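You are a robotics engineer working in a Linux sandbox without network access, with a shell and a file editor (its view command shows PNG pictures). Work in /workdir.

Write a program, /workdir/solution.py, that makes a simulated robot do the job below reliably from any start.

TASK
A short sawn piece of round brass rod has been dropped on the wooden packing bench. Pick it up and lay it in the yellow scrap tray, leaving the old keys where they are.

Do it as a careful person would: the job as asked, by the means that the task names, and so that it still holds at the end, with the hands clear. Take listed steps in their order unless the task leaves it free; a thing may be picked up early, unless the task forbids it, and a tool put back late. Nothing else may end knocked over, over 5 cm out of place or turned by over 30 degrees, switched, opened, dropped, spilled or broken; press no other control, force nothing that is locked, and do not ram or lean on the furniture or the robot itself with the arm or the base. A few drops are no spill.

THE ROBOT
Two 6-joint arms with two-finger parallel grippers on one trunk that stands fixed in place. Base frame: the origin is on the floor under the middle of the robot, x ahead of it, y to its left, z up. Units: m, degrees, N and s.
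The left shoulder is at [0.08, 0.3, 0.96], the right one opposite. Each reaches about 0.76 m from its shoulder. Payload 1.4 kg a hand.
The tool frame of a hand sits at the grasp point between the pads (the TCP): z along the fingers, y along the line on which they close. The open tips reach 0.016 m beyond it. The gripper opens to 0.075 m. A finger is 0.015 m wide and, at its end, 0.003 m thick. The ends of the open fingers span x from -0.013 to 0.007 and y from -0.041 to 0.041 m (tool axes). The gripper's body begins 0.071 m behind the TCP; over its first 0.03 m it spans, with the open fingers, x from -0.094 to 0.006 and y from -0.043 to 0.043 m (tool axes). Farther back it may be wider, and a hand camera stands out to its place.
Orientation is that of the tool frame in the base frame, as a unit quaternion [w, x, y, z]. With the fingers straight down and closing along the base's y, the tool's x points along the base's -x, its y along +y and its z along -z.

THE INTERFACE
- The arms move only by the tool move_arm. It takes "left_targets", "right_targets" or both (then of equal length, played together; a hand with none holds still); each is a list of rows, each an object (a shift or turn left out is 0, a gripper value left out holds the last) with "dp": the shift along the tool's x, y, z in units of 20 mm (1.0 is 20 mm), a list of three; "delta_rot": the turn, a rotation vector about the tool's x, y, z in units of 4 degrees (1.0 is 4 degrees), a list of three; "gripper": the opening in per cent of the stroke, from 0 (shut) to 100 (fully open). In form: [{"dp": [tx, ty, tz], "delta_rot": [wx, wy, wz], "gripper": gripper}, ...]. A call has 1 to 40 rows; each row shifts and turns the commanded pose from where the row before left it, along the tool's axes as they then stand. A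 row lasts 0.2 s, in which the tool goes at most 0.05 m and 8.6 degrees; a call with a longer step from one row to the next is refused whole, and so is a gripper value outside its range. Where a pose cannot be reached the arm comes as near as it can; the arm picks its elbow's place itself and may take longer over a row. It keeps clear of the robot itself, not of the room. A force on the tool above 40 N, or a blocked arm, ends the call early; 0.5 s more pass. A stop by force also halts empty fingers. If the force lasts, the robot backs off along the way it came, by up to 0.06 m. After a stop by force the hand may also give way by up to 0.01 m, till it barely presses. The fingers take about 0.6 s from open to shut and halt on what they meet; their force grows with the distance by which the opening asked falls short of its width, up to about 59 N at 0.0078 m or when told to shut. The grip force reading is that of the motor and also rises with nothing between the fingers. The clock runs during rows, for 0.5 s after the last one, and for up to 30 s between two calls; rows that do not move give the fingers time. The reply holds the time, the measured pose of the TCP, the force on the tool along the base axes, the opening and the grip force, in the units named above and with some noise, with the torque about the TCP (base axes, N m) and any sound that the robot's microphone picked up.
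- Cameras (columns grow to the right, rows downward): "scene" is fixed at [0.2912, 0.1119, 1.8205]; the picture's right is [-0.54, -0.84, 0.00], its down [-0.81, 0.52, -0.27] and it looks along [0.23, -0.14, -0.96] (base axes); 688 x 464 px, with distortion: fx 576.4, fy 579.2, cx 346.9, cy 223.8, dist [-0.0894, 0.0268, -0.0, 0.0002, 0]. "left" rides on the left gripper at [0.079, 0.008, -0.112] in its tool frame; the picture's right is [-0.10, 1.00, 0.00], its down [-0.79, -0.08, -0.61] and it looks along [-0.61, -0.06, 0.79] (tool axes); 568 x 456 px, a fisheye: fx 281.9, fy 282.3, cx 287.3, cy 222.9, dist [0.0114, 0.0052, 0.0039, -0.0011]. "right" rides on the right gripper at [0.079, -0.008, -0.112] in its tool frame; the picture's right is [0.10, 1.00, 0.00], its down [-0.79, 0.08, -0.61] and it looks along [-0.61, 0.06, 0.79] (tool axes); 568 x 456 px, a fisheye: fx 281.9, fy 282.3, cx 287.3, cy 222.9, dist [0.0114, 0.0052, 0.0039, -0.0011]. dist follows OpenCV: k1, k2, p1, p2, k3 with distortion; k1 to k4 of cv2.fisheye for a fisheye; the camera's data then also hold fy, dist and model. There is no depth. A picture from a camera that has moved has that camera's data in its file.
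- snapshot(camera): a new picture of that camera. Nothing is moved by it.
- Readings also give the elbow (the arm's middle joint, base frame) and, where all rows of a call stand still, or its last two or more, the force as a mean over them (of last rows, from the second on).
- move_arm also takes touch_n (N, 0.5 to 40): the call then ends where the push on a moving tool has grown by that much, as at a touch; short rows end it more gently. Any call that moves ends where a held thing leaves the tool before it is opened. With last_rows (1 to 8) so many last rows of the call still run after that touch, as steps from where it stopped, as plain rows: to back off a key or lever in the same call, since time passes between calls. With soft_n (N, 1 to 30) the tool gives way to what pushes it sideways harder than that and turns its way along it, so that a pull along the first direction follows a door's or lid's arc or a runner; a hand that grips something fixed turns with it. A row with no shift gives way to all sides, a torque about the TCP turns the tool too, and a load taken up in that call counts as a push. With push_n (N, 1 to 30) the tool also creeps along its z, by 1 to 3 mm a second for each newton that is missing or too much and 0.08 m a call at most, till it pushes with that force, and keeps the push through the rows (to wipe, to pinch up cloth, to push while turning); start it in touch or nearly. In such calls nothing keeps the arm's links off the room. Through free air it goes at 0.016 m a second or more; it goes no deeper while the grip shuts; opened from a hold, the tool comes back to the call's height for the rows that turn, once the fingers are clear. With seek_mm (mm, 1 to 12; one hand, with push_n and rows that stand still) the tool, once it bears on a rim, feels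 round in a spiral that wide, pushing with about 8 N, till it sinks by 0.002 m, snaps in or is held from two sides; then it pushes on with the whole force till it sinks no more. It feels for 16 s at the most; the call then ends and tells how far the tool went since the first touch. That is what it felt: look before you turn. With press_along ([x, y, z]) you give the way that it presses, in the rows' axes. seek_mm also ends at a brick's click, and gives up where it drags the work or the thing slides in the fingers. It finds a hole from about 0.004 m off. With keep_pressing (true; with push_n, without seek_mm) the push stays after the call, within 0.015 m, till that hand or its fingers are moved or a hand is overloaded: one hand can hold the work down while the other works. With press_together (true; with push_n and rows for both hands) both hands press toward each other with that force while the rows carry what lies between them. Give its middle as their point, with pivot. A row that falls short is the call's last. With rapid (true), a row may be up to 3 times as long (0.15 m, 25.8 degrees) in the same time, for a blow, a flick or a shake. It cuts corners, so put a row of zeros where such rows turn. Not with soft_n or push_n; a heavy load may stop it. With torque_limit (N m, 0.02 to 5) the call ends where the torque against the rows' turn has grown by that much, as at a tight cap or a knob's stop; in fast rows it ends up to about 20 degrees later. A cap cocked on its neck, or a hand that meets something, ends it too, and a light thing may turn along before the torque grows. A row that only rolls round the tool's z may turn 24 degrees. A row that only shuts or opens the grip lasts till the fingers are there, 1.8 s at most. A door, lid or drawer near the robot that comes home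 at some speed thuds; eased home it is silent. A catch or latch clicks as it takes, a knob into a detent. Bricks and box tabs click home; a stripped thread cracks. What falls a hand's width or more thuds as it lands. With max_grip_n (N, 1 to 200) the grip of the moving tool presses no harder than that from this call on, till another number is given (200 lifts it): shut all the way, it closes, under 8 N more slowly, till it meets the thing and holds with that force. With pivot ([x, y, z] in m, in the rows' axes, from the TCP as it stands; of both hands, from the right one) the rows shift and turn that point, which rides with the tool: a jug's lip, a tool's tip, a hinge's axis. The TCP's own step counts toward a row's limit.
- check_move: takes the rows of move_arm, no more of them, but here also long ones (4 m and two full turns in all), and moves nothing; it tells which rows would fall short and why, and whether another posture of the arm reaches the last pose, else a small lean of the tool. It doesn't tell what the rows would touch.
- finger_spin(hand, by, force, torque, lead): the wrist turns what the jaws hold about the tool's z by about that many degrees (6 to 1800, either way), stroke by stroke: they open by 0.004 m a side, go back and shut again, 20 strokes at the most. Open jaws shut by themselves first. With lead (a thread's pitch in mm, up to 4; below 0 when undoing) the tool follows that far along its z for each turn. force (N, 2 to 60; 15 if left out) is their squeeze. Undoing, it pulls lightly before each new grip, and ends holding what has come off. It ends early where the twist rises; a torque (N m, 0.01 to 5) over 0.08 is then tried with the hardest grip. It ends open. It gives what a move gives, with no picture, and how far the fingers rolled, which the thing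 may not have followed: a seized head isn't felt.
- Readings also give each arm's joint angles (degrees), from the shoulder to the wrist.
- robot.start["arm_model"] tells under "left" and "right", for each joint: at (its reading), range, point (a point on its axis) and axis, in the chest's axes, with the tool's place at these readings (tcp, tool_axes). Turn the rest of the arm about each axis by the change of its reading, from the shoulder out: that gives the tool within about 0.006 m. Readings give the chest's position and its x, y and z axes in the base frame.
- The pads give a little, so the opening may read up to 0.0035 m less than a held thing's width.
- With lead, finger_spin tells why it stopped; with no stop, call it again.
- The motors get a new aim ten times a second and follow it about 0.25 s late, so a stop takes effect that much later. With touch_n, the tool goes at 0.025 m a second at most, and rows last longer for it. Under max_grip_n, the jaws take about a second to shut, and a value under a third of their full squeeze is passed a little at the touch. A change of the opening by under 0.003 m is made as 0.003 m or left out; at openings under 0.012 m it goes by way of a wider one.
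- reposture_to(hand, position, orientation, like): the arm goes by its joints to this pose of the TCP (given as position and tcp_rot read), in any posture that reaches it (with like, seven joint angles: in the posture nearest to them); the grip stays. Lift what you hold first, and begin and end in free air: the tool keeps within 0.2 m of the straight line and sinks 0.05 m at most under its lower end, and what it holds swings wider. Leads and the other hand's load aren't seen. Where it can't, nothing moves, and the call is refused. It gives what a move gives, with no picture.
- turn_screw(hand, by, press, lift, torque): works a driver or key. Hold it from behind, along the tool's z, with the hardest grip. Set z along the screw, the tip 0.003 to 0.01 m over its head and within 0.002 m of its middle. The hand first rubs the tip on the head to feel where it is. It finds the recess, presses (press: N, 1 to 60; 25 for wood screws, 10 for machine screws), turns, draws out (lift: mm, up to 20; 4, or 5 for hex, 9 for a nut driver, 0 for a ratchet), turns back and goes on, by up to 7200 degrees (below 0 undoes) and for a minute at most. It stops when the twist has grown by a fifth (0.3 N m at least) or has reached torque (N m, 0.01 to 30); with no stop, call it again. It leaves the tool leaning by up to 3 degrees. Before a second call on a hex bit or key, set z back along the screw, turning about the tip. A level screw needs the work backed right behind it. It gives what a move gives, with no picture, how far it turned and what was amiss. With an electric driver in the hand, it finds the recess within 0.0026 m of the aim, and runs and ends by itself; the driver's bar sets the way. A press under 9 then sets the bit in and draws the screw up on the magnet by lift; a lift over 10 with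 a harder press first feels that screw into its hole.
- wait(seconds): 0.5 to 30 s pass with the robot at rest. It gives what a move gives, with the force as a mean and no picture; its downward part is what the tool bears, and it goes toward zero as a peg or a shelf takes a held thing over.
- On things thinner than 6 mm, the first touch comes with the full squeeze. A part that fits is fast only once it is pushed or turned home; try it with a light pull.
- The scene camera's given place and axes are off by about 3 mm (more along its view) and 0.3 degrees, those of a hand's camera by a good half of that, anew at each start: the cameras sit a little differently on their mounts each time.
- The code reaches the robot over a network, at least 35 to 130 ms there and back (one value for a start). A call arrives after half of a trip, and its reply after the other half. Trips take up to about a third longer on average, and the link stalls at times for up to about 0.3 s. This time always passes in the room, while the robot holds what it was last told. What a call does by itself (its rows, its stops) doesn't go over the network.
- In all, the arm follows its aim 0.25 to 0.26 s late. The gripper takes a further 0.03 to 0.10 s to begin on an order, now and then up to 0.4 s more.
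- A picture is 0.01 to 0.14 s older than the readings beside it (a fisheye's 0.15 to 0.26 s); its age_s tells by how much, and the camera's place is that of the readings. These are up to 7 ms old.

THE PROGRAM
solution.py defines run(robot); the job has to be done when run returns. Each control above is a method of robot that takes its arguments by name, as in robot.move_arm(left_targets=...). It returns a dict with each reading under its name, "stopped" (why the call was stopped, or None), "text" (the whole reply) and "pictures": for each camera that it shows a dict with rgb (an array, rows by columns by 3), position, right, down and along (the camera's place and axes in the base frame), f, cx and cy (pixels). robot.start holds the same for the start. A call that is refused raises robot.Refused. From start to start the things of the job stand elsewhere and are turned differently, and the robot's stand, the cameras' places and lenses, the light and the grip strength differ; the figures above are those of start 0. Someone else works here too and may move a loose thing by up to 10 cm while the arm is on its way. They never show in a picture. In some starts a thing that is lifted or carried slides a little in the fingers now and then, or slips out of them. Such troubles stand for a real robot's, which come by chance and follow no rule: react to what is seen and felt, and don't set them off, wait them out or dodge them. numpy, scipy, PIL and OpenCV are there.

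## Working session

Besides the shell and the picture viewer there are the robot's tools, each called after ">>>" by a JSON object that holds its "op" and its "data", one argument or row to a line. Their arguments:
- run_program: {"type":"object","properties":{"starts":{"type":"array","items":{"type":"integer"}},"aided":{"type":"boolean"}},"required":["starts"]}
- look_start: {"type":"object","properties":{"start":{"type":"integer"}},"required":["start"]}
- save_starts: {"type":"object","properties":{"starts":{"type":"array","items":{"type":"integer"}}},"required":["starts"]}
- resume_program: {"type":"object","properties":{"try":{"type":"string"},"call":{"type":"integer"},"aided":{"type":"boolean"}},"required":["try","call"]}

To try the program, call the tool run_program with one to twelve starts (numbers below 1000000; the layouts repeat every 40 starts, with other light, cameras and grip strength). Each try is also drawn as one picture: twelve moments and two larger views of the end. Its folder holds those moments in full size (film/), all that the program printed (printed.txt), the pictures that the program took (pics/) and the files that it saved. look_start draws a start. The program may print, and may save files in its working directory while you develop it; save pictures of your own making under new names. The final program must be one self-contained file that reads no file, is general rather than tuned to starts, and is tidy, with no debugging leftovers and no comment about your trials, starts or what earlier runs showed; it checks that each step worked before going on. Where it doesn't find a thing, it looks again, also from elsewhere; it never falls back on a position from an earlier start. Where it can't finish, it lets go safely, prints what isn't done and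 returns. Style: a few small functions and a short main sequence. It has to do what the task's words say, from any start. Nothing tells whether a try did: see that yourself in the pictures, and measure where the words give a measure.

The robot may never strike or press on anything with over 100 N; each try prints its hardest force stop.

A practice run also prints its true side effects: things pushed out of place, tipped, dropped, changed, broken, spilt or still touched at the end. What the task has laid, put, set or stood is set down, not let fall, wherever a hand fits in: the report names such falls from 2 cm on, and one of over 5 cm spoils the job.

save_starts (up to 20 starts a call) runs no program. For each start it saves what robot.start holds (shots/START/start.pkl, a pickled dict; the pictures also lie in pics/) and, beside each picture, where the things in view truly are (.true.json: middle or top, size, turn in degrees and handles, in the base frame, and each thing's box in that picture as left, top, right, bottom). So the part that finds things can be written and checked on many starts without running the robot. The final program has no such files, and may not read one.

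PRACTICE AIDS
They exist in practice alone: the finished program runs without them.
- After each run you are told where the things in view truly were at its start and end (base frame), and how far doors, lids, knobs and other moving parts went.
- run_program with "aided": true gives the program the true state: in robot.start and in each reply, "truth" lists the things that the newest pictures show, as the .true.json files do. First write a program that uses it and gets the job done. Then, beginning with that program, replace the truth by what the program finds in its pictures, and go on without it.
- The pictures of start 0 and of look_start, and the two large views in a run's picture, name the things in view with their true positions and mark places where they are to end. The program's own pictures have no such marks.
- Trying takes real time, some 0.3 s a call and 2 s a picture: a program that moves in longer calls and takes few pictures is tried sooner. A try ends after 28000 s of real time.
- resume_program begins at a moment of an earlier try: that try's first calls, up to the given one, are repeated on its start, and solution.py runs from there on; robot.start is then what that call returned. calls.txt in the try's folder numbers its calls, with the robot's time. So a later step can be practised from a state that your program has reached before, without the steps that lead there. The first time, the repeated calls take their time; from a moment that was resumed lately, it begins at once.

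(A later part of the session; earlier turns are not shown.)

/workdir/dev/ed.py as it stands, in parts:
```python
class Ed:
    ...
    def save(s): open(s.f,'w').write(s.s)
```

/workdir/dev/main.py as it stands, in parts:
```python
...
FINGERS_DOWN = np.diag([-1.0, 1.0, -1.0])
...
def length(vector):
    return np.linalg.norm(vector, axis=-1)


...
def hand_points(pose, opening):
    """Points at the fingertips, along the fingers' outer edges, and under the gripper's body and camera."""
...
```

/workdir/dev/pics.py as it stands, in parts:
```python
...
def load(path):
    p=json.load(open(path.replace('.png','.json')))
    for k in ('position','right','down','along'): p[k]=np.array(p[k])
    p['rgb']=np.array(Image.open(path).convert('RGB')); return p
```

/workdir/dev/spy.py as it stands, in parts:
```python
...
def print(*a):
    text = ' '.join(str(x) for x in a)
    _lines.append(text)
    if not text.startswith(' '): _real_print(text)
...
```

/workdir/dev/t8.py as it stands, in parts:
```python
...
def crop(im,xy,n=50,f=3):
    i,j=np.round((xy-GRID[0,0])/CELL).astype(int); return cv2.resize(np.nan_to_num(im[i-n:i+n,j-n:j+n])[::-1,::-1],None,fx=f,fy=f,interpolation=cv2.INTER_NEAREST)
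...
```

```bash
cd /workdir && ls runs/039_start1538 runs/039_start1538/film && awk '!/travel\./ || /TRAY/' runs/039_start1538/log.txt | cut -c1-220 | head -90; awk '!/travel\./ || /TRAY/' runs/038_start1487/log.txt | cut -c1-220 | head -90
```

```text
runs/039_start1538:
calls.txt
film
film.png
log.pkl
log.txt
pics
printed.txt
solution.py

runs/039_start1538/film:
00_0s.png
01_15s.png
02_34s.png
03_43s.png
04_61s.png
05_78s.png
06_98s.png
07_116s.png
08_125s.png
09_142s.png
10_166s.png
11_181s.png
   1.4 l travel.0.9       [0.3957, 0.299, 0.9743] e[-1. -0. -6.] F[-2.  0. -2.] w0.0751 g0  ROD [0.654, 0.113, 0.886] y-159.0 t0 TRAY [0.651, -0.093] y116.0
      snap 0 scene  ROD [0.654, 0.113, 0.886] y-159.0 t0
   survey Thing(xy=array([0.66, 0.11]), heading=20, score=np.float32(0.14784676)) Thing(xy=array([ 0.656, -0.1  ]), heading=117, score=0)
   grip left 1.7 [ 0.6411  0.1052  0.8973  2.4287 40.     -4.    ] 0.01 0.07
      snap 1 left  ROD [0.687, 0.151, 0.886] y-158.0 t0
   sideways [0.0005 0.0291 0.     0.     0.     0.    ] 0.1551884 [ 0.6411  0.1052  0.8997  2.4287 40.     -4.    ]
      snap 2 scene  ROD [0.696, 0.161, 0.886] y-158.0 t0
  18.6 l pick_up.0.3      [0.6411, 0.1335, 0.9444] e[-1. -1. -0.] F[-7.  3. -1.] w0.0700 g0  ROD [0.696, 0.161, 0.886] y-158.0 t0
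  19.8 l sink.1.2         [0.6402, 0.1342, 0.9099] e[ -1.  -0. -10.] F[ 9. -3.  1.] w0.0700 g0  ROD [0.696, 0.161, 0.886] y-158.0 t0
  21.5 l sink.0.3         [0.6405, 0.1339, 0.8986] e[-1. -0. 11.] F[ 4. -2.  6.] w0.0700 g0  ROD [0.696, 0.161, 0.886] y-158.0 t0
  22.5 l sink.0.9         [0.6404, 0.1339, 0.8977] e[-1. -0. 21.] F[ 5. -3.  9.] w0.0700 g0  ROD [0.696, 0.161, 0.886] y-158.0 t0
  26.5 l shut.2.0         [0.6432, 0.1396, 0.8953] e[ 2.  5. 20.] F[-6.  2.  3.] w0.0000 g43  ROD [0.696, 0.161, 0.886] y-158.0 t0
  27.5 l let_go.0.9       [0.6416, 0.1375, 0.8967] e[-0.  3.  7.] F[ 1. -0.  1.] w0.0000 g43  ROD [0.696, 0.161, 0.886] y-158.0 t0
  28.8 l let_go.1.1       [0.6435, 0.1354, 0.897] e[2. 1. 8.] F[ 3. -1.  3.] w0.0170 g1  ROD [0.696, 0.161, 0.886] y-158.0 t0
Setback: the left hand missed the rod or caught something else with it.
      snap 3 scene  ROD [0.696, 0.161, 0.886] y-158.0 t0
   survey Thing(xy=array([0.7018, 0.1578]), heading=20, score=np.float32(0.15276326)) Thing(xy=array([ 0.656, -0.1  ]), heading=117, score=0)
   grip left 4.8 [  0.6828   0.1472   0.8987  17.5019  40.     -20.    ] 0.01 0.07
      snap 4 left  ROD [0.696, 0.161, 0.886] y-158.0 t0
   sideways [-0.0007  0.0039  0.      0.      0.      0.    ] 0.16641825 [  0.6828   0.1472   0.9106  17.5019  40.     -20.    ]
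      snap 5 scene  ROD [0.696, 0.161, 0.886] y-158.0 t0
  45.7 l pick_up.0.3      [0.6713, 0.1527, 0.9601] e[-2. -1.  4.] F[-5.  2.  0.] w0.0700 g0  ROD [0.696, 0.161, 0.886] y-158.0 t0
  46.9 l sink.0.5         [0.6809, 0.1504, 0.9371] e[-1. -1.  6.] F[-1. -0.  1.] w0.0700 g0  ROD [0.696, 0.161, 0.886] y-158.0 t0
  48.2 l sink.0.3         [0.6812, 0.1508, 0.9157] e[-1. -0.  1.] F[ 4. -2.  2.] w0.0700 g0  ROD [0.696, 0.161, 0.886] y-158.0 t0
  49.6 l sink.0.8         [0.6818, 0.1501, 0.9081] e[-0. -1. 14.] F[-2.  0.  5.] w0.0700 g0  ROD [0.696, 0.161, 0.886] y-158.0 t0
  50.6 l sink.1.2         [0.6818, 0.1504, 0.9082] e[-0. -1. 22.] F[ 9. -3.  7.] w0.0700 g0  ROD [0.696, 0.161, 0.886] y-158.0 t0
  53.1 l shut.2.0         [0.6871, 0.1499, 0.8984] e[ 5. -1. 21.] F[-5.  2.  2.] w0.0112 g56  ROD [0.702, 0.15, 0.887] y-162.0 t4
  55.9 l lift.1.0         [0.6708, 0.1611, 0.955] e[-3. -1. -3.] F[-7.  2. -2.] w0.0112 g56  ROD [0.684, 0.16, 0.941] y-162.0 t7
  60.9 l hover.1.0        [0.67, -0.0148, 0.9631] e[-1.  4.  0.] F[-13.   9.  -2.] w0.0112 g56  ROD [0.684, -0.022, 0.951] y119.0 t70
  61.7 l hover.0.8        [0.6746, -0.0175, 0.9475] e[-0.  4.  5.] F[-6.  4. -0.] w0.0112 g56  ROD [0.688, -0.025, 0.936] y119.0 t70
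  62.6 l carry.1.0        [0.675, -0.0172, 0.9439] e[-2.  3.  1.] F[-5.  4. -0.] w0.0112 g56  ROD [0.688, -0.025, 0.932] y119.0 t70
  63.4 l carry.1.0        [0.6761, -0.0171, 0.9415] e[-1.  2. -1.] F[-8.  5. -1.] w0.0112 g56  ROD [0.689, -0.026, 0.929] y119.0 t70
  64.9 l carry.1.0        [0.6765, -0.0172, 0.9434] e[-1.  2.  1.] F[ 3. -1.  1.] w0.0204 g0  ROD [0.688, -0.02, 0.886] y116.0 t91 TRAY [0.648, -0.095] y119.0
Setback: STAGED gap 0.01 twist 0 -> (0.0163, np.float64(0.886)).
      snap 6 scene  ROD [0.688, -0.02, 0.886] y116.0 t91
   survey Thing(xy=array([ 0.6926, -0.0252]), heading=115, score=np.float32(0.09717665)) Thing(xy=array([ 0.652, -0.102]), heading=120, score=0)
   nudge right 9.55530583015345 [  0.6262  -0.1087   0.9053  33.493   30.     -30.    ] [-0.0303 -0.0175  0.      0.      0.      0.    ]
  79.6 r nudge_tray.0.9   [0.6288, -0.1084, 0.9099] e[3. 0. 5.] F[8. 4. 3.] w0.0000 g43  ROD [0.688, -0.02, 0.886] y116.0 t91 TRAY [0.652, -0.094] y119.0
  81.2 r nudge_tray.1.7   [0.6018, -0.1227, 0.9095] e[6. 4. 4.] F[8. 6. 1.] w0.0000 g44  ROD [0.688, -0.02, 0.886] y116.0 t91 TRAY [0.627, -0.107] y117.0
  82.7 r nudge_tray.0.5   [0.61, -0.1178, 0.9098] e[-1. -0.  5.] F[-11.  -6.  -2.] w0.0000 g43  ROD [0.688, -0.02, 0.886] y116.0 t91
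      snap 7 scene  ROD [0.688, -0.02, 0.886] y116.0 t91
   survey Thing(xy=array([ 0.6922, -0.0249]), heading=115, score=np.float32(0.082157105)) Thing(xy=array([ 0.632, -0.114]), heading=117, score=0)
   draw left 5.8241860508660075 [   0.6937   -0.0197    0.9012 -142.2008    0.       59.    ] [-0.0735  0.0948  0.      0.      0.      0.    ] 1
      snap 8 left  ROD [0.688, -0.02, 0.886] y116.0 t91
   sideways [-0.0004 -0.      0.      0.      0.      0.    ] 0.1482073 [   0.685    -0.0264    0.9012 -142.2008    0.       59.    ]
      snap 9 scene  ROD [0.688, -0.02, 0.886] y116.0 t91
 101.6 l sink.0.8         [0.6853, -0.0278, 0.9329] e[ 0. -1. 12.] F[ 4. -2.  2.] w0.0000 g41  ROD [0.688, -0.02, 0.886] y116.0 t91
 102.6 l sink.0.7         [0.6861, -0.0277, 0.9229] e[ 1. -1. 12.] F[-1.  1.  0.] w0.0000 g40  ROD [0.688, -0.02, 0.886] y116.0 t91
 103.7 l sink.0.8         [0.6855, -0.0284, 0.9128] e[ 0. -2. 12.] F[ 5. -3.  3.] w0.0000 g40  ROD [0.688, -0.02, 0.886] y116.0 t91
 104.7 l sink.1.9         [0.6882, -0.0289, 0.9118] e[ 3. -3. 21.] F[0. 0. 3.] w0.0000 g41  ROD [0.688, -0.02, 0.886] y116.0 t91
 108.3 l draw_nearer.3.9  [0.6198, 0.0611, 0.9118] e[ 8. -7. 21.] F[ 4. -3.  0.] w0.0000 g40  ROD [0.688, -0.02, 0.886] y116.0 t91 TRAY [0.566, -0.02] y122.0
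 109.8 l travel.1.0       [0.6098, 0.0669, 0.9711] e[-2. -2. -9.] F[-2. -0. -4.] w0.0000 g40  ROD [0.688, -0.02, 0.886] y116.0 t91 TRAY [0.565, -0.019] y123.0
      snap 10 scene  ROD [0.688, -0.02, 0.886] y116.0 t91
   survey Thing(xy=array([ 0.6922, -0.0248]), heading=115, score=np.float32(0.072994895)) Thing(xy=array([ 0.57 , -0.026]), heading=123, score=0)
   draw left 9.33630379500158 [  0.6838  -0.0022   0.9012  42.8101   0.     -59.    ] [-0.0815  0.088   0.      0.      0.      0.    ] 2
      snap 11 left  ROD [0.688, -0.02, 0.886] y116.0 t91
   sideways [0.0002 0.0008 0.     0.     0.     0.    ] 0.106966555 [  0.6757  -0.0097   0.9012  42.8101   0.     -59.    ]
      snap 12 scene  ROD [0.688, -0.02, 0.886] y116.0 t91
 128.3 l sink.0.4         [0.6764, -0.0076, 0.9309] e[ 1.  2. 10.] F[-9.  3.  0.] w0.0000 g40  ROD [0.688, -0.02, 0.886] y116.0 t91
 129.4 l sink.0.6         [0.6768, -0.0075, 0.9219] e[ 1.  2. 13.] F[-8.  3.  2.] w0.0000 g40  ROD [0.688, -0.02, 0.886] y116.0 t91
 130.4 l sink.0.6         [0.6769, -0.0083, 0.9116] e[ 1.  1. 12.] F[ 8. -2.  1.] w0.0000 g41  ROD [0.688, -0.02, 0.886] y116.0 t91
 131.4 l sink.0.8         [0.6774, -0.0084, 0.9033] e[ 2.  1. 14.] F[2. 0. 3.] w0.0000 g41  ROD [0.688, -0.02, 0.886] y116.0 t90
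 132.5 l sink.1.7         [0.6794, -0.009, 0.9027] e[ 4.  1. 21.] F[1. 1. 3.] w0.0000 g41  ROD [0.688, -0.02, 0.886] y116.0 t90
 136.3 l draw_nearer.3.8  [0.6026, 0.0714, 0.9009] e[ 8. -7. 20.] F[ 6. -3.  2.] w0.0000 g40  ROD [0.616, 0.055, 0.886] y116.0 t90
      snap 13 scene  ROD [0.615, 0.055, 0.886] y117.0 t90
   survey Thing(xy=array([0.618 , 0.0504]), heading=115, score=np.float32(0.11207995)) Thing(xy=array([ 0.57 , -0.026]), heading=123, score=0)
   grip left 14.2 [  0.6092   0.0793   0.8982 -74.0995  40.      12.    ] 0.02 0.03
      snap 14 left  ROD [0.615, 0.055, 0.886] y117.0 t90
   sideways [-0.0018 -0.0005  0.      0.      0.      0.    ] 0.09903985 [  0.6092   0.0793   0.9013 -74.0995  40.      12.    ]
      snap 15 scene  ROD [0.615, 0.055, 0.886] y117.0 t90
 153.1 l pick_up.0.7      [0.6074, 0.08, 0.9454] e[-0.  1. -1.] F[11. -3.  3.] w0.0299 g0  ROD [0.615, 0.055, 0.886] y117.0 t90
 154.3 l sink.1.3         [0.6072, 0.0799, 0.9136] e[-0.  1. -8.] F[ 6. -2.  0.] w0.0299 g0  ROD [0.615, 0.055, 0.886] y117.0 t90
 155.9 l sink.0.4         [0.6072, 0.0794, 0.9003] e[-0.  1.  9.] F[2. 0. 4.] w0.0303 g1  ROD [0.615, 0.055, 0.886] y117.0 t90
 157.0 l sink.0.7         [0.6066, 0.0781, 0.8995] e[-1. -1. 21.] F[7. 0. 8.] w0.0303 g1  ROD [0.615, 0.055, 0.886] y117.0 t90
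 159.6 l shut.2.0         [0.6112, 0.0768, 0.8981] e[ 4. -2. 21.] F[0. 0. 4.] w0.0116 g39  ROD [0.621, 0.055, 0.886] y108.0 t91
 162.4 l lift.0.9         [0.6081, 0.087, 0.9566] e[-2. -1. -1.] F[-2.  1. -1.] w0.0116 g39  ROD [0.615, 0.063, 0.943] y107.0 t89
   lay 0.5311944324978818 [  0.5542  -0.0017   0.8968 -57.      40.       0.    ] felt -5.731002480180436e-05 rod [ 0.5651 -0.0184] Thing(xy=array([ 0.57 , -0.026]), heading=123, score=0)
 164.6 l hover.1.3        [0.555, 0.0004, 0.9474] e[ 1.  2. -9.] F[10. -4.  1.] w0.0116 g39  ROD [0.568, -0.02, 0.932] y124.0 t77
 165.4 l hover.1.9        [0.5533, 0.0004, 0.9247] e[ -1.   2. -12.] F[ 6. -3.  1.] w0.0116 g39  ROD [0.566, -0.019, 0.909] y124.0 t77
      snap 16 scene  ROD [0.566, -0.019, 0.909] y124.0 t77
   tray Thing(xy=array([ 0.57 , -0.028]), heading=123, score=0) 0.16038573396205902
 168.6 l sink.1.5         [0.5528, 0.0009, 0.9071] e[ -1.   3. -10.] F[10. -4.  1.] w0.0116 g40  ROD [0.566, -0.019, 0.892] y124.0 t77
 170.2 l sink.3.2         [0.564, -0.0061, 0.9022] e[10. -4. 17.] F[ 6. -4.  5.] w0.0116 g40  ROD [0.578, -0.026, 0.89] y124.0 t83 TRAY [0.569, -0.022] y122.0
 171.0 l sink.4.0         [0.5659, -0.0075, 0.9017] e[12. -6. 21.] F[ 6. -3.  5.] w0.0116 g39  ROD [0.58, -0.028, 0.89] y124.0 t84 TRAY [0.571, -0.023] y122.0
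   height 0.005001085667092342
 172.0 l let_go.2.5       [0.5613, -0.0054, 0.9025] e[ 7. -4.  7.] F[-3.  1. -1.] w0.0116 g39  ROD [0.575, -0.026, 0.89] y124.0 t85
 173.3 l let_go.1.3       [0.5575, -0.0025, 0.9004] e[ 3. -1.  5.] F[-5.  2. -1.] w0.0286 g0  ROD [0.575, -0.026, 0.889] y123.0 t90
 175.7 l lift.0.6         [0.5548, -0.0007, 0.9584] e[ 1.  1. -2.] F[-2.  0. -0.] w0.0286 g0  ROD [0.575, -0.026, 0.889] y123.0 t90
      snap 17 scene  ROD [0.575, -0.026, 0.889] y123.0 t90
   survey Thing(xy=array([ 0.5765, -0.0252]), heading=120, score=np.float32(0.092752375)) Thing(xy=array([ 0.576, -0.03 ]), heading=123, score=0)
   1.4 l travel.0.8       [0.3962, 0.3021, 0.9755] e[-1. -1. -4.] F[-0. -0. -3.] w0.0749 g0  ROD [0.701, 0.157, 0.886] y156.0 t0 TRAY [0.62, -0.082] y-42.0
      snap 0 scene  ROD [0.701, 0.157, 0.886] y156.0 t0
   survey Thing(xy=array([0.708, 0.163]), heading=155, score=np.float32(0.11471107)) Thing(xy=array([ 0.628, -0.076]), heading=138, score=0)
   grip left 3.4 [  0.6891   0.1702   0.8963 -16.9377  45.       0.    ] 0.01 0.07
      snap 1 left  ROD [0.701, 0.157, 0.886] y156.0 t0
   sideways [-0.003  -0.0081  0.      0.      0.      0.    ] 0.13434896 [  0.6891   0.1702   0.8963 -16.9377  45.       0.    ]
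      snap 2 scene  ROD [0.701, 0.157, 0.886] y156.0 t0
  16.8 l pick_up.0.2      [0.6754, 0.1649, 0.9457] e[-2.  1.  4.] F[-10.   2.  -2.] w0.0698 g0  ROD [0.701, 0.157, 0.886] y156.0 t0
  18.1 l sink.0.3         [0.6849, 0.1632, 0.9228] e[-1.  1.  7.] F[-12.   1.  -2.] w0.0698 g0  ROD [0.701, 0.157, 0.886] y156.0 t0
  19.4 l sink.0.4         [0.685, 0.163, 0.8998] e[-1.  1. -1.] F[ 8. -1.  2.] w0.0698 g0  ROD [0.701, 0.157, 0.886] y156.0 t0
  20.8 l sink.1.2         [0.6876, 0.1619, 0.8978] e[ 1. -0. 20.] F[ 6. -0.  6.] w0.0698 g0  ROD [0.701, 0.157, 0.886] y156.0 t0
  21.6 l sink.1.5         [0.6887, 0.1615, 0.8981] e[ 3. -1. 22.] F[ 9. -1.  6.] w0.0698 g0  ROD [0.701, 0.157, 0.886] y156.0 t0
  25.3 l shut.2.9         [0.6917, 0.1578, 0.8971] e[ 6. -4. 21.] F[-0.  0.  3.] w0.0112 g58  ROD [0.703, 0.152, 0.887] y162.0 t0
  28.3 l lift.1.0         [0.6684, 0.1703, 0.9546] e[-5. -3. -3.] F[ 7. -2.  1.] w0.0112 g57  ROD [0.678, 0.165, 0.942] y162.0 t4
  31.0 l hover.0.8        [0.6169, -0.0001, 0.9626] e[-1.  3. -1.] F[-12.   6.  -4.] w0.0112 g58  ROD [0.626, -0.007, 0.951] y138.0 t16
  31.8 l hover.0.5        [0.6221, -0.0052, 0.9484] e[-2.  2.  5.] F[ 6. -3.  2.] w0.0112 g58  ROD [0.632, -0.011, 0.936] y138.0 t16
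  32.6 l carry.0.8        [0.6218, -0.0053, 0.9455] e[-4. -0.  2.] F[ 3. -2.  1.] w0.0112 g58  ROD [0.632, -0.011, 0.933] y138.0 t16
  33.3 l carry.0.8        [0.6226, -0.0043, 0.9445] e[-4. -1.  1.] F[-9.  5. -2.] w0.0112 g58  ROD [0.632, -0.011, 0.933] y138.0 t16
  34.1 l carry.0.8        [0.6237, -0.0022, 0.9413] e[-4. -1. -2.] F[ 3. -2.  1.] w0.0112 g58  ROD [0.632, -0.01, 0.929] y138.0 t16
  35.3 l carry.0.9        [0.6244, -0.0027, 0.9358] e[-3. -1. -8.] F[ 5. -4.  2.] w0.0202 g0  ROD [0.641, -0.003, 0.886] y126.0 t90 TRAY [0.618, -0.085] y-40.0
Setback: STAGED gap 0.008 twist 0 -> (0.0226, np.float64(0.886)).
      snap 3 scene  ROD [0.641, -0.003, 0.886] y126.0 t90
   survey Thing(xy=array([0.649, 0.004]), heading=125, score=np.float32(0.098080955)) Thing(xy=array([ 0.626, -0.08 ]), heading=141, score=0)
   draw left 7.570398978245489 [   0.6616   -0.0093    0.9039 -136.6817    0.       47.    ] [-0.0681  0.0722  0.      0.      0.      0.    ] 0
      snap 4 left  ROD [0.641, -0.003, 0.886] y126.0 t90
   sideways [-0.0096  0.0015  0.      0.      0.      0.    ] 0.16753721 [   0.6616   -0.0093    0.9039 -136.6817    0.       47.    ]
      snap 5 scene  ROD [0.641, -0.003, 0.886] y126.0 t90
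  53.9 l sink.1.0         [0.6593, -0.0093, 0.9186] e[-2.  0. -5.] F[ 6. -3. -0.] w0.0000 g42  ROD [0.729, 0.013, 0.886] y127.0 t90
  55.3 l sink.1.4         [0.6643, -0.0122, 0.9099] e[ 3. -3. 13.] F[-2.  1.  2.] w0.0000 g42  ROD [0.729, 0.013, 0.886] y127.0 t90
  56.3 l sink.2.9         [0.6675, -0.0137, 0.91] e[ 6. -4. 22.] F[ 6. -4.  4.] w0.0000 g43  ROD [0.729, 0.013, 0.886] y127.0 t90 TRAY [0.62, -0.087] y-41.0
  59.4 l draw_nearer.3.8  [0.6026, 0.0548, 0.9081] e[ 9. -8. 20.] F[ 4. -4.  2.] w0.0000 g42  ROD [0.729, 0.013, 0.886] y127.0 t90 TRAY [0.567, -0.024] y-30.0
      snap 6 scene  ROD [0.729, 0.013, 0.886] y127.0 t90
   survey Thing(xy=array([0.7373, 0.0173]), heading=125, score=np.float32(0.1351477)) Thing(xy=array([ 0.576, -0.018]), heading=150, score=0)
   draw left 5.469678675235874 [  0.7405   0.0276   0.9005  67.3441   0.     -62.    ] [-0.1107  0.0462  0.      0.      0.      0.    ] 0
      snap 7 left  ROD [0.729, 0.013, 0.886] y127.0 t90
   sideways [ 0.0005 -0.0042  0.      0.      0.      0.    ] 0.15227605 [  0.7405   0.0276   0.9005  67.3441   0.     -62.    ]
      snap 8 scene  ROD [0.729, 0.013, 0.886] y127.0 t90
  78.8 l sink.0.3         [0.7387, 0.0307, 0.9288] e[-1.  3.  8.] F[-10.   3.   0.] w0.0000 g43  ROD [0.729, 0.013, 0.886] y127.0 t90
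  79.8 l sink.0.3         [0.7385, 0.0293, 0.9146] e[-2.  2.  8.] F[-1.  1.  2.] w0.0000 g43  ROD [0.729, 0.013, 0.886] y127.0 t90
  80.9 l sink.0.5         [0.7392, 0.0287, 0.9031] e[-1.  1. 11.] F[-5.  2.  2.] w0.0000 g42  ROD [0.729, 0.013, 0.886] y127.0 t90
  82.0 l sink.1.0         [0.7411, 0.028, 0.8963] e[ 1.  0. 15.] F[-8.  3.  3.] w0.0000 g42  ROD [0.73, 0.013, 0.886] y127.0 t90
  82.7 l sink.1.9         [0.7427, 0.0269, 0.8964] e[ 2. -1. 22.] F[-2.  1.  3.] w0.0000 g42  ROD [0.731, 0.012, 0.886] y127.0 t90
  86.5 l draw_nearer.4.2  [0.6396, 0.0681, 0.8965] e[10. -6. 22.] F[ 6. -2.  1.] w0.0000 g42  ROD [0.627, 0.05, 0.886] y127.0 t90
      snap 9 scene  ROD [0.624, 0.051, 0.886] y128.0 t90
   survey Thing(xy=array([0.6318, 0.0546]), heading=125, score=np.float32(0.13118954)) Thing(xy=array([ 0.576, -0.018]), heading=150, score=0)
   grip left 5.8 [  0.6224   0.0722   0.8978 -58.2276  40.       8.    ] 0.01 0.03
      snap 10 left  ROD [0.624, 0.051, 0.886] y128.0 t90
   sideways [-0.0099 -0.0062  0.      0.      0.      0.    ] 0.094508894 [  0.6224   0.0722   0.8999 -58.2276  40.       8.    ]
      snap 11 scene  ROD [0.624, 0.051, 0.886] y128.0 t90
 103.3 l pick_up.0.9      [0.6109, 0.0685, 0.9404] e[-2.  2. -4.] F[11. -4.  3.] w0.0299 g0  ROD [0.624, 0.051, 0.886] y128.0 t90
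 104.6 l sink.1.1         [0.6117, 0.0679, 0.9119] e[-1.  2. -8.] F[ 3. -1.  0.] w0.0299 g0  ROD [0.624, 0.051, 0.886] y128.0 t90
 106.1 l sink.0.2         [0.6117, 0.0672, 0.9007] e[-1.  1. 11.] F[ 8. -2.  6.] w0.0299 g0  ROD [0.624, 0.051, 0.886] y128.0 t90
 107.1 l sink.0.5         [0.6116, 0.0672, 0.9002] e[-1.  1. 22.] F[ 7. -1.  7.] w0.0302 g0  ROD [0.624, 0.051, 0.886] y128.0 t90
 109.6 l shut.1.8         [0.6147, 0.0649, 0.8989] e[ 2. -1. 21.] F[-1.  1.  5.] w0.0112 g58  ROD [0.627, 0.05, 0.886] y122.0 t91
 112.4 l lift.0.8         [0.6104, 0.0761, 0.9592] e[-3.  0.  0.] F[ 6. -3.  2.] w0.0112 g58  ROD [0.621, 0.059, 0.944] y122.0 t90
   lay 0.10443292535141495 [  0.5564  -0.0144   0.8968 -40.      40.       0.    ] felt 0.0011238747077301214 rod [ 0.5641 -0.0209] Thing(xy=array([ 0.576, -0.018]), heading=150, score=0)
 114.5 l hover.1.7        [0.5545, -0.0104, 0.948] e[ -2.   4. -10.] F[14. -8.  3.] w0.0112 g58  ROD [0.568, -0.023, 0.932] y139.0 t82
 115.3 l hover.1.9        [0.5523, -0.0107, 0.9269] e[ -4.   4. -11.] F[ 3. -0. -0.] w0.0112 g58  ROD [0.566, -0.022, 0.911] y140.0 t82
      snap 12 scene  ROD [0.566, -0.022, 0.911] y140.0 t82
   tray Thing(xy=array([ 0.576, -0.02 ]), heading=150, score=0) 0.44452678275108337
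 118.2 l sink.1.6         [0.5531, -0.0113, 0.908] e[ -3.   3. -10.] F[ 8. -4.  1.] w0.0112 g58  ROD [0.567, -0.022, 0.892] y140.0 t82
 119.8 l sink.3.1         [0.5648, -0.0195, 0.902] e[ 8. -5. 16.] F[-2.  1.  3.] w0.0112 g58  ROD [0.58, -0.031, 0.889] y140.0 t90 TRAY [0.571, -0.026] y-30.0
 120.6 l sink.3.7         [0.5658, -0.02, 0.9023] e[ 9. -6. 22.] F[ 7. -5.  5.] w0.0112 g58  ROD [0.581, -0.031, 0.889] y140.0 t90 TRAY [0.572, -0.026] y-30.0
   height 0.004419900934560461
 121.8 l let_go.2.2       [0.5611, -0.0176, 0.9039] e[ 5. -3.  8.] F[-9.  5. -1.] w0.0112 g58  ROD [0.577, -0.028, 0.89] y140.0 t90
 123.4 l let_go.2.2       [0.5615, -0.0174, 0.9044] e[ 5. -3.  8.] F[-2.  2. -1.] w0.0281 g0  ROD [0.577, -0.029, 0.889] y140.0 t90
 125.8 l lift.0.4         [0.5553, -0.0129, 0.9649] e[-1.  2.  1.] F[0. 1. 0.] w0.0281 g0  ROD [0.577, -0.029, 0.889] y140.0 t90
      snap 13 scene  ROD [0.577, -0.029, 0.889] y140.0 t90
   survey Thing(xy=array([ 0.5789, -0.0291]), heading=135, score=np.float32(0.06641915)) Thing(xy=array([ 0.58, -0.02]), heading=150, score=0)
Done: the rod lies in the yellow tray.
```

```bash
cd /workdir && python3 -c "
from PIL import Image
for n in ['06_98s','07_116s','08_125s']:
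    im=Image.open('runs/039_start1538/film/%s.png'%n); print(im.size)
"; ls runs/039_start1538/pics
```

```text
(640, 400)
(640, 400)
(640, 400)
000_left.json
000_left.png
000_right.json
000_right.png
000_scene.json
000_scene.png
006_scene.json
006_scene.png
010_left.json
010_left.png
011_scene.json
011_scene.png
024_scene.json
024_scene.png
028_left.json
028_left.png
029_scene.json
029_scene.png
049_scene.json
049_scene.png
059_scene.json
059_scene.png
063_left.json
063_left.png
064_scene.json
064_scene.png
075_scene.json
075_scene.png
079_left.json
079_left.png
080_scene.json
080_scene.png
091_scene.json
091_scene.png
095_left.json
095_left.png
096_scene.json
096_scene.png
106_scene.json
106_scene.png
116_scene.json
116_scene.png
```

View /workdir/runs/039_start1538/film/06_98s.png

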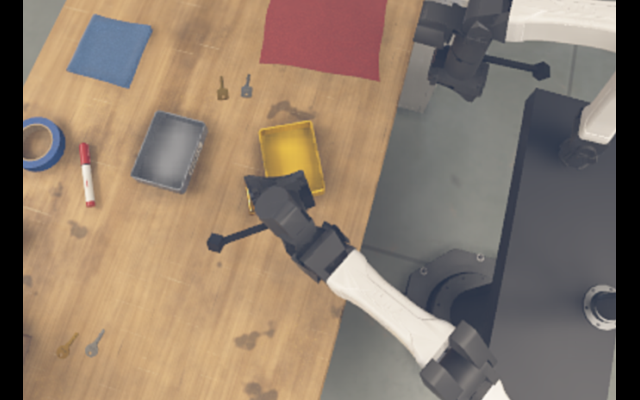

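```bash
cd /workdir && cat > dev/t40.py <<'E'
import pickle,sys
from main import *
from PIL import Image, ImageDraw
def proj(p,P):
    d=P-np.array(p['position']); x,y,z=(d@np.array(p[a]) for a in('right','down','along')); k=p['dist']; o=np.hypot(x,y)+1e-9; s=o/z
    r=s*np.polyval([k[4],k[1],k[0],1],s**2); return p['cx']+p['f']*r*x/o,p['cy']+p['fy']*r*y/o
out=[]
for run,i,h in (('039_start1538',9,'left'),('039_start1538',12,'left'),('038_start1487',5,'left'),('038_start1487',8,'left')):
    L=pickle.load(open(f'runs/{run}/log.pkl','rb')); n,c,r,last=L[i]; p=r['pictures'][c]
    pos=np.array(last[h+'_position']); R=Rotation.from_quat(np.roll(last[h+'_tcp_rot'],-1)).as_matrix()
    hd,ln,tl=Rotation.from_matrix(R@FINGERS_DOWN).as_euler('ZXY',degrees=True)
    t,f,b=hand_points(np.array([[*pos,hd,-tl,ln]]),0)
    u,v=proj(p,pos); S=7; W=50
    im=Image.fromarray(p['rgb']).crop((int(u)-W,int(v)-W,int(u)+W,int(v)+W)).resize((2*W*S,2*W*S),Image.BICUBIC)
    im=Image.fromarray(np.uint8(255*(np.array(im)/255.)**0.6))
    d=ImageDraw.Draw(im)
    for P,col in ((f[0],'red'),(b[0],'cyan')):
        for a,bb in zip(*proj(p,P)):
            a,bb=(a-int(u)+W+.5)*S,(bb-int(v)+W+.5)*S; d.ellipse((a-2,bb-2,a+2,bb+2),fill=col)
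    out.append(np.array(im))
Image.fromarray(np.vstack([np.hstack(out[:2]),np.hstack(out[2:])])).save('dev/o40.png')
E
OMP_NUM_THREADS=1 python3 dev/t40.py
```

```text
(no output)
```

View /workdir/dev/o40.png

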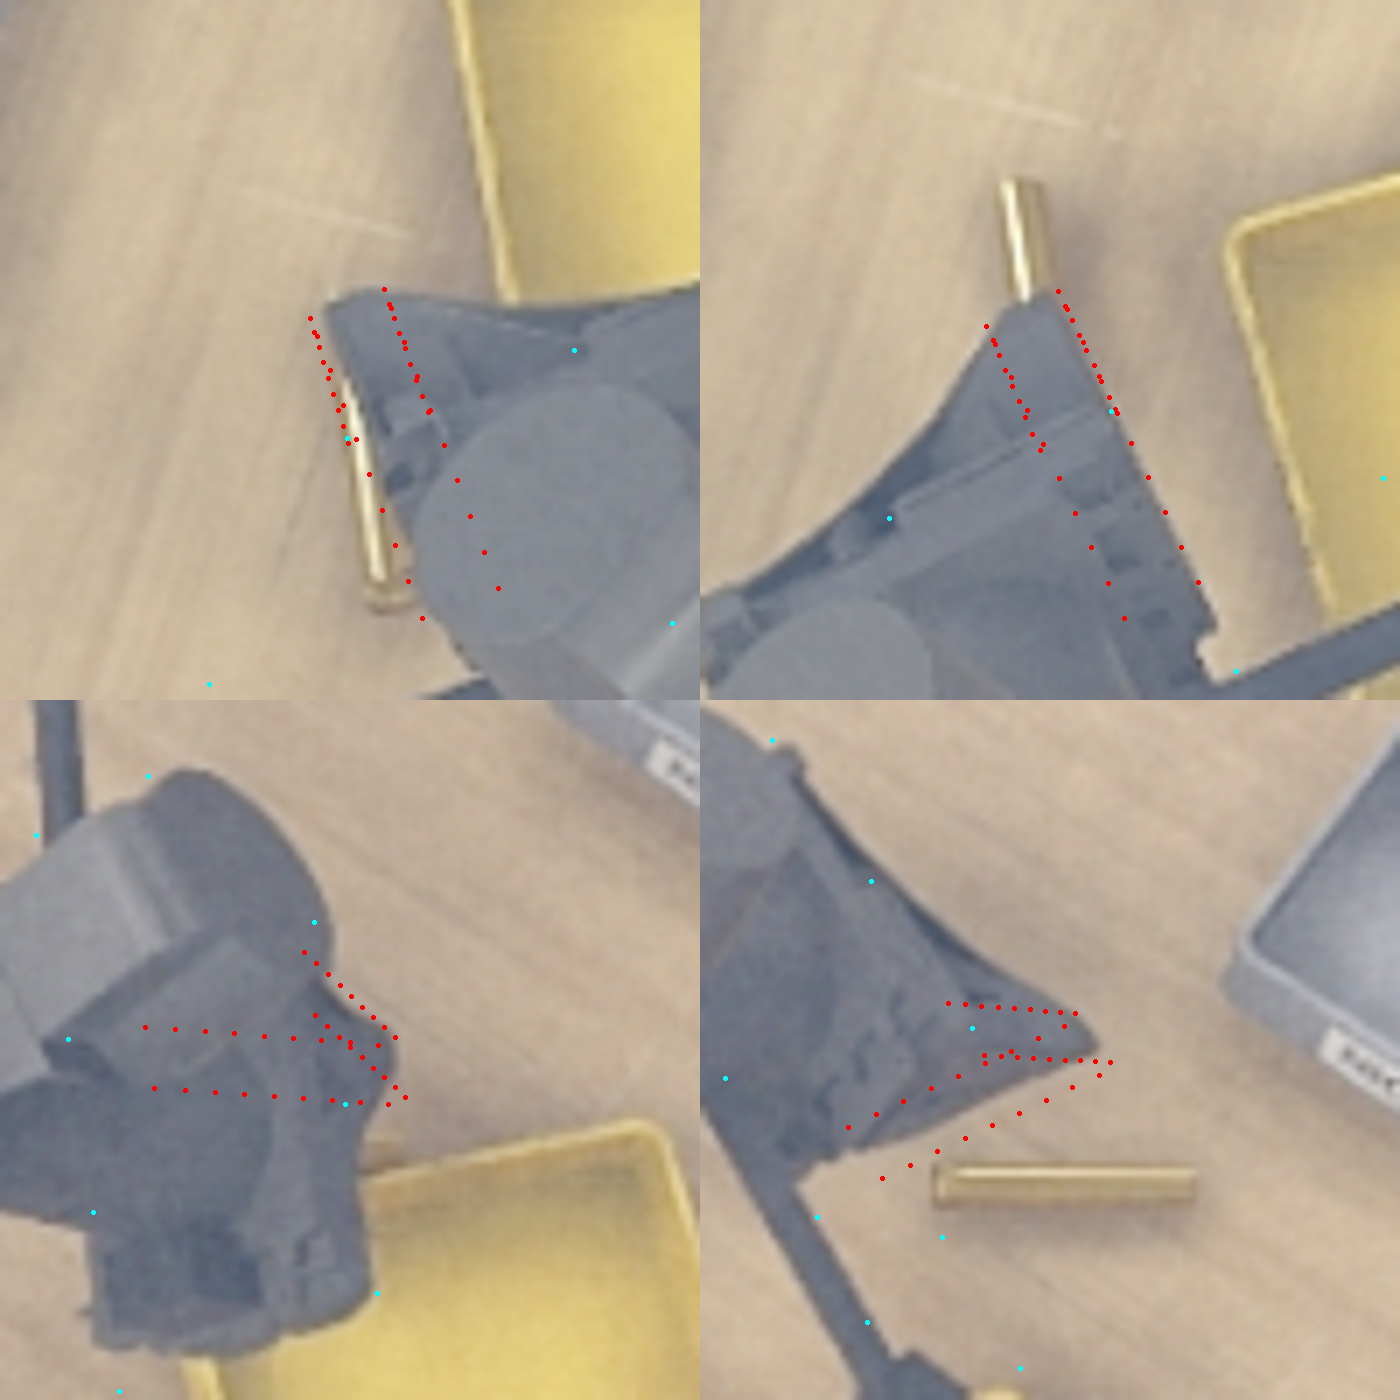

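```bash
cd /workdir && cat > dev/t41.py <<'E'
import pickle,sys,glob
from main import *
from PIL import Image, ImageDraw
def proj(p,P):
    d=P-np.array(p['position']); x,y,z=(d@np.array(p[a]) for a in('right','down','along')); k=p['dist']; o=np.hypot(x,y)+1e-9; s=o/z
    r=s*np.polyval([k[4],k[1],k[0],1],s**2); return p['cx']+p['f']*r*x/o,p['cy']+p['fy']*r*y/o
# views that look most nearly along the tool's y
C=[]
for f in glob.glob('runs/03[89]*/log.pkl')+glob.glob('runs/02*/log.pkl'):
    for i,(n,c,r,last) in enumerate(pickle.load(open(f,'rb'))):
        if c!='scene': continue
        p=r['pictures'][c]
        for h in('left','right'):
            if h+'_position' not in r: continue
            pos=np.array(r[h+'_position']); R=Rotation.from_quat(np.roll(r[h+'_tcp_rot'],-1)).as_matrix()
            v=pos-p['position']; v/=length(v)
            C.append((abs(v@R[:,1]),f,i,h,pos,R,r[h+'_gripper_width'],p))
C.sort(key=lambda c:-c[0]); out=[]
for a,f,i,h,pos,R,w,p in C[:6]:
    print(round(a,2),f,i,h,w)
    u,v=proj(p,pos+R@[-.03,0,-.03]); S=6; W=45
    im=Image.fromarray(p['rgb']).crop((int(u)-W,int(v)-W,int(u)+W,int(v)+W)).resize((2*W*S,2*W*S),Image.BICUBIC)
    im=Image.fromarray(np.uint8(255*(np.array(im)/255.)**0.6)); d=ImageDraw.Draw(im)
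    K=np.linspace(0,1,9)
    for fx,col in ((lambda k:0.007,'red'),(lambda k:-0.011-0.03*k-0.035*k*k,'lime')):
      for s in(-1,1):
        P=pos+np.array([(fx(k),s*(w/2+0.003+0.025*k),0.016-0.072*k) for k in K])@R.T
        for a,bb in zip(*proj(p,P)):
            a,bb=(a-int(u)+W+.5)*S,(bb-int(v)+W+.5)*S; d.ellipse((a-2,bb-2,a+2,bb+2),fill=col)
    out.append(np.array(im))
Image.fromarray(np.vstack([np.hstack(out[:3]),np.hstack(out[3:])])).save('dev/o40.png')
E
OMP_NUM_THREADS=1 python3 dev/t41.py
```

```text
Traceback (most recent call last):
  File "/workdir/dev/t41.py", line 31, in <module>
    Image.fromarray(np.vstack([np.hstack(out[:3]),np.hstack(out[3:])])).save('dev/o40.png')
                               ~~~~~~~~~^^^^^^^^^
ValueError: need at least one array to concatenate
```

View /workdir/dev/o40.png

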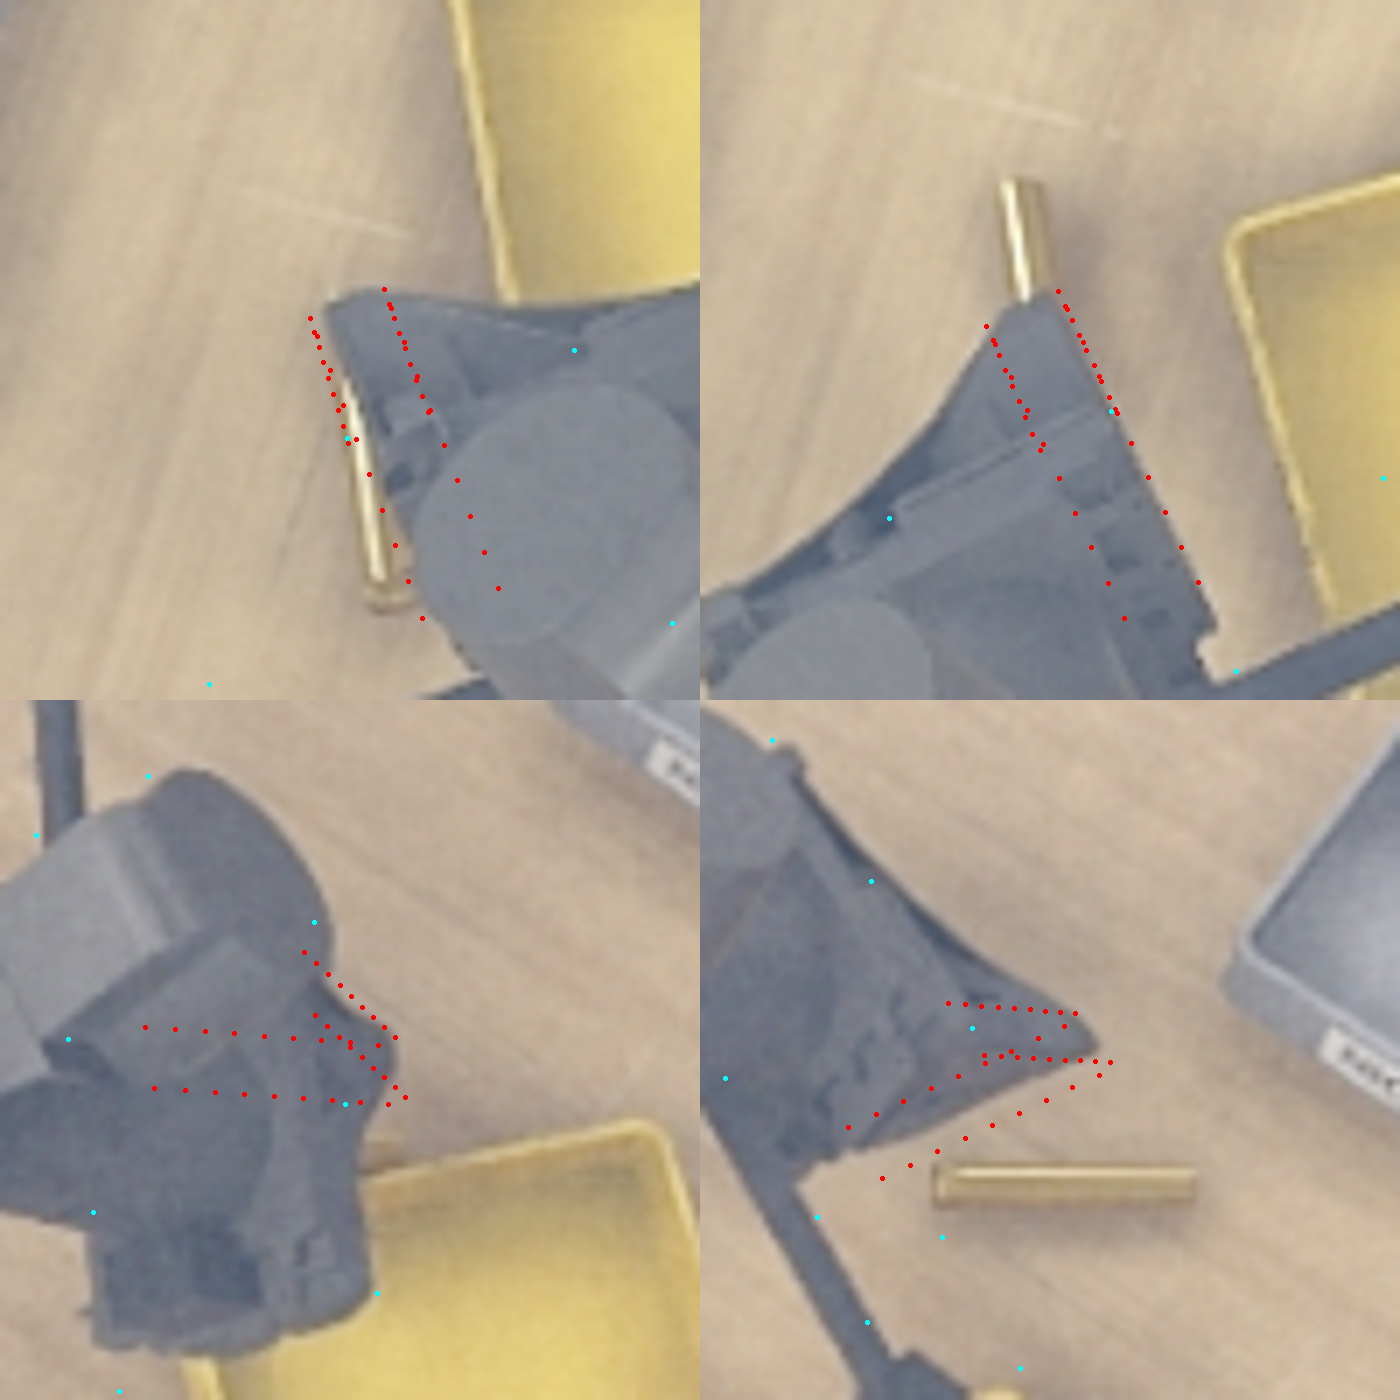

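```bash
cd /workdir && sed -i "s/if h+'_position' not in r: continue/r0=r; r=last\n            if h+'_position' not in r: continue/" dev/t41.py && OMP_NUM_THREADS=1 python3 dev/t41.py
```

```text
0.91 runs/025_start1405/log.pkl 5 left 0.0
0.9 runs/025_start1405/log.pkl 2 left 0.0
0.9 runs/025_start1405/log.pkl 8 left 0.0
0.89 runs/039_start1507/log.pkl 2 left 0.0
0.89 runs/038_start1507/log.pkl 2 left 0.0
0.86 runs/038_start1508/log.pkl 5 left 0.0
```

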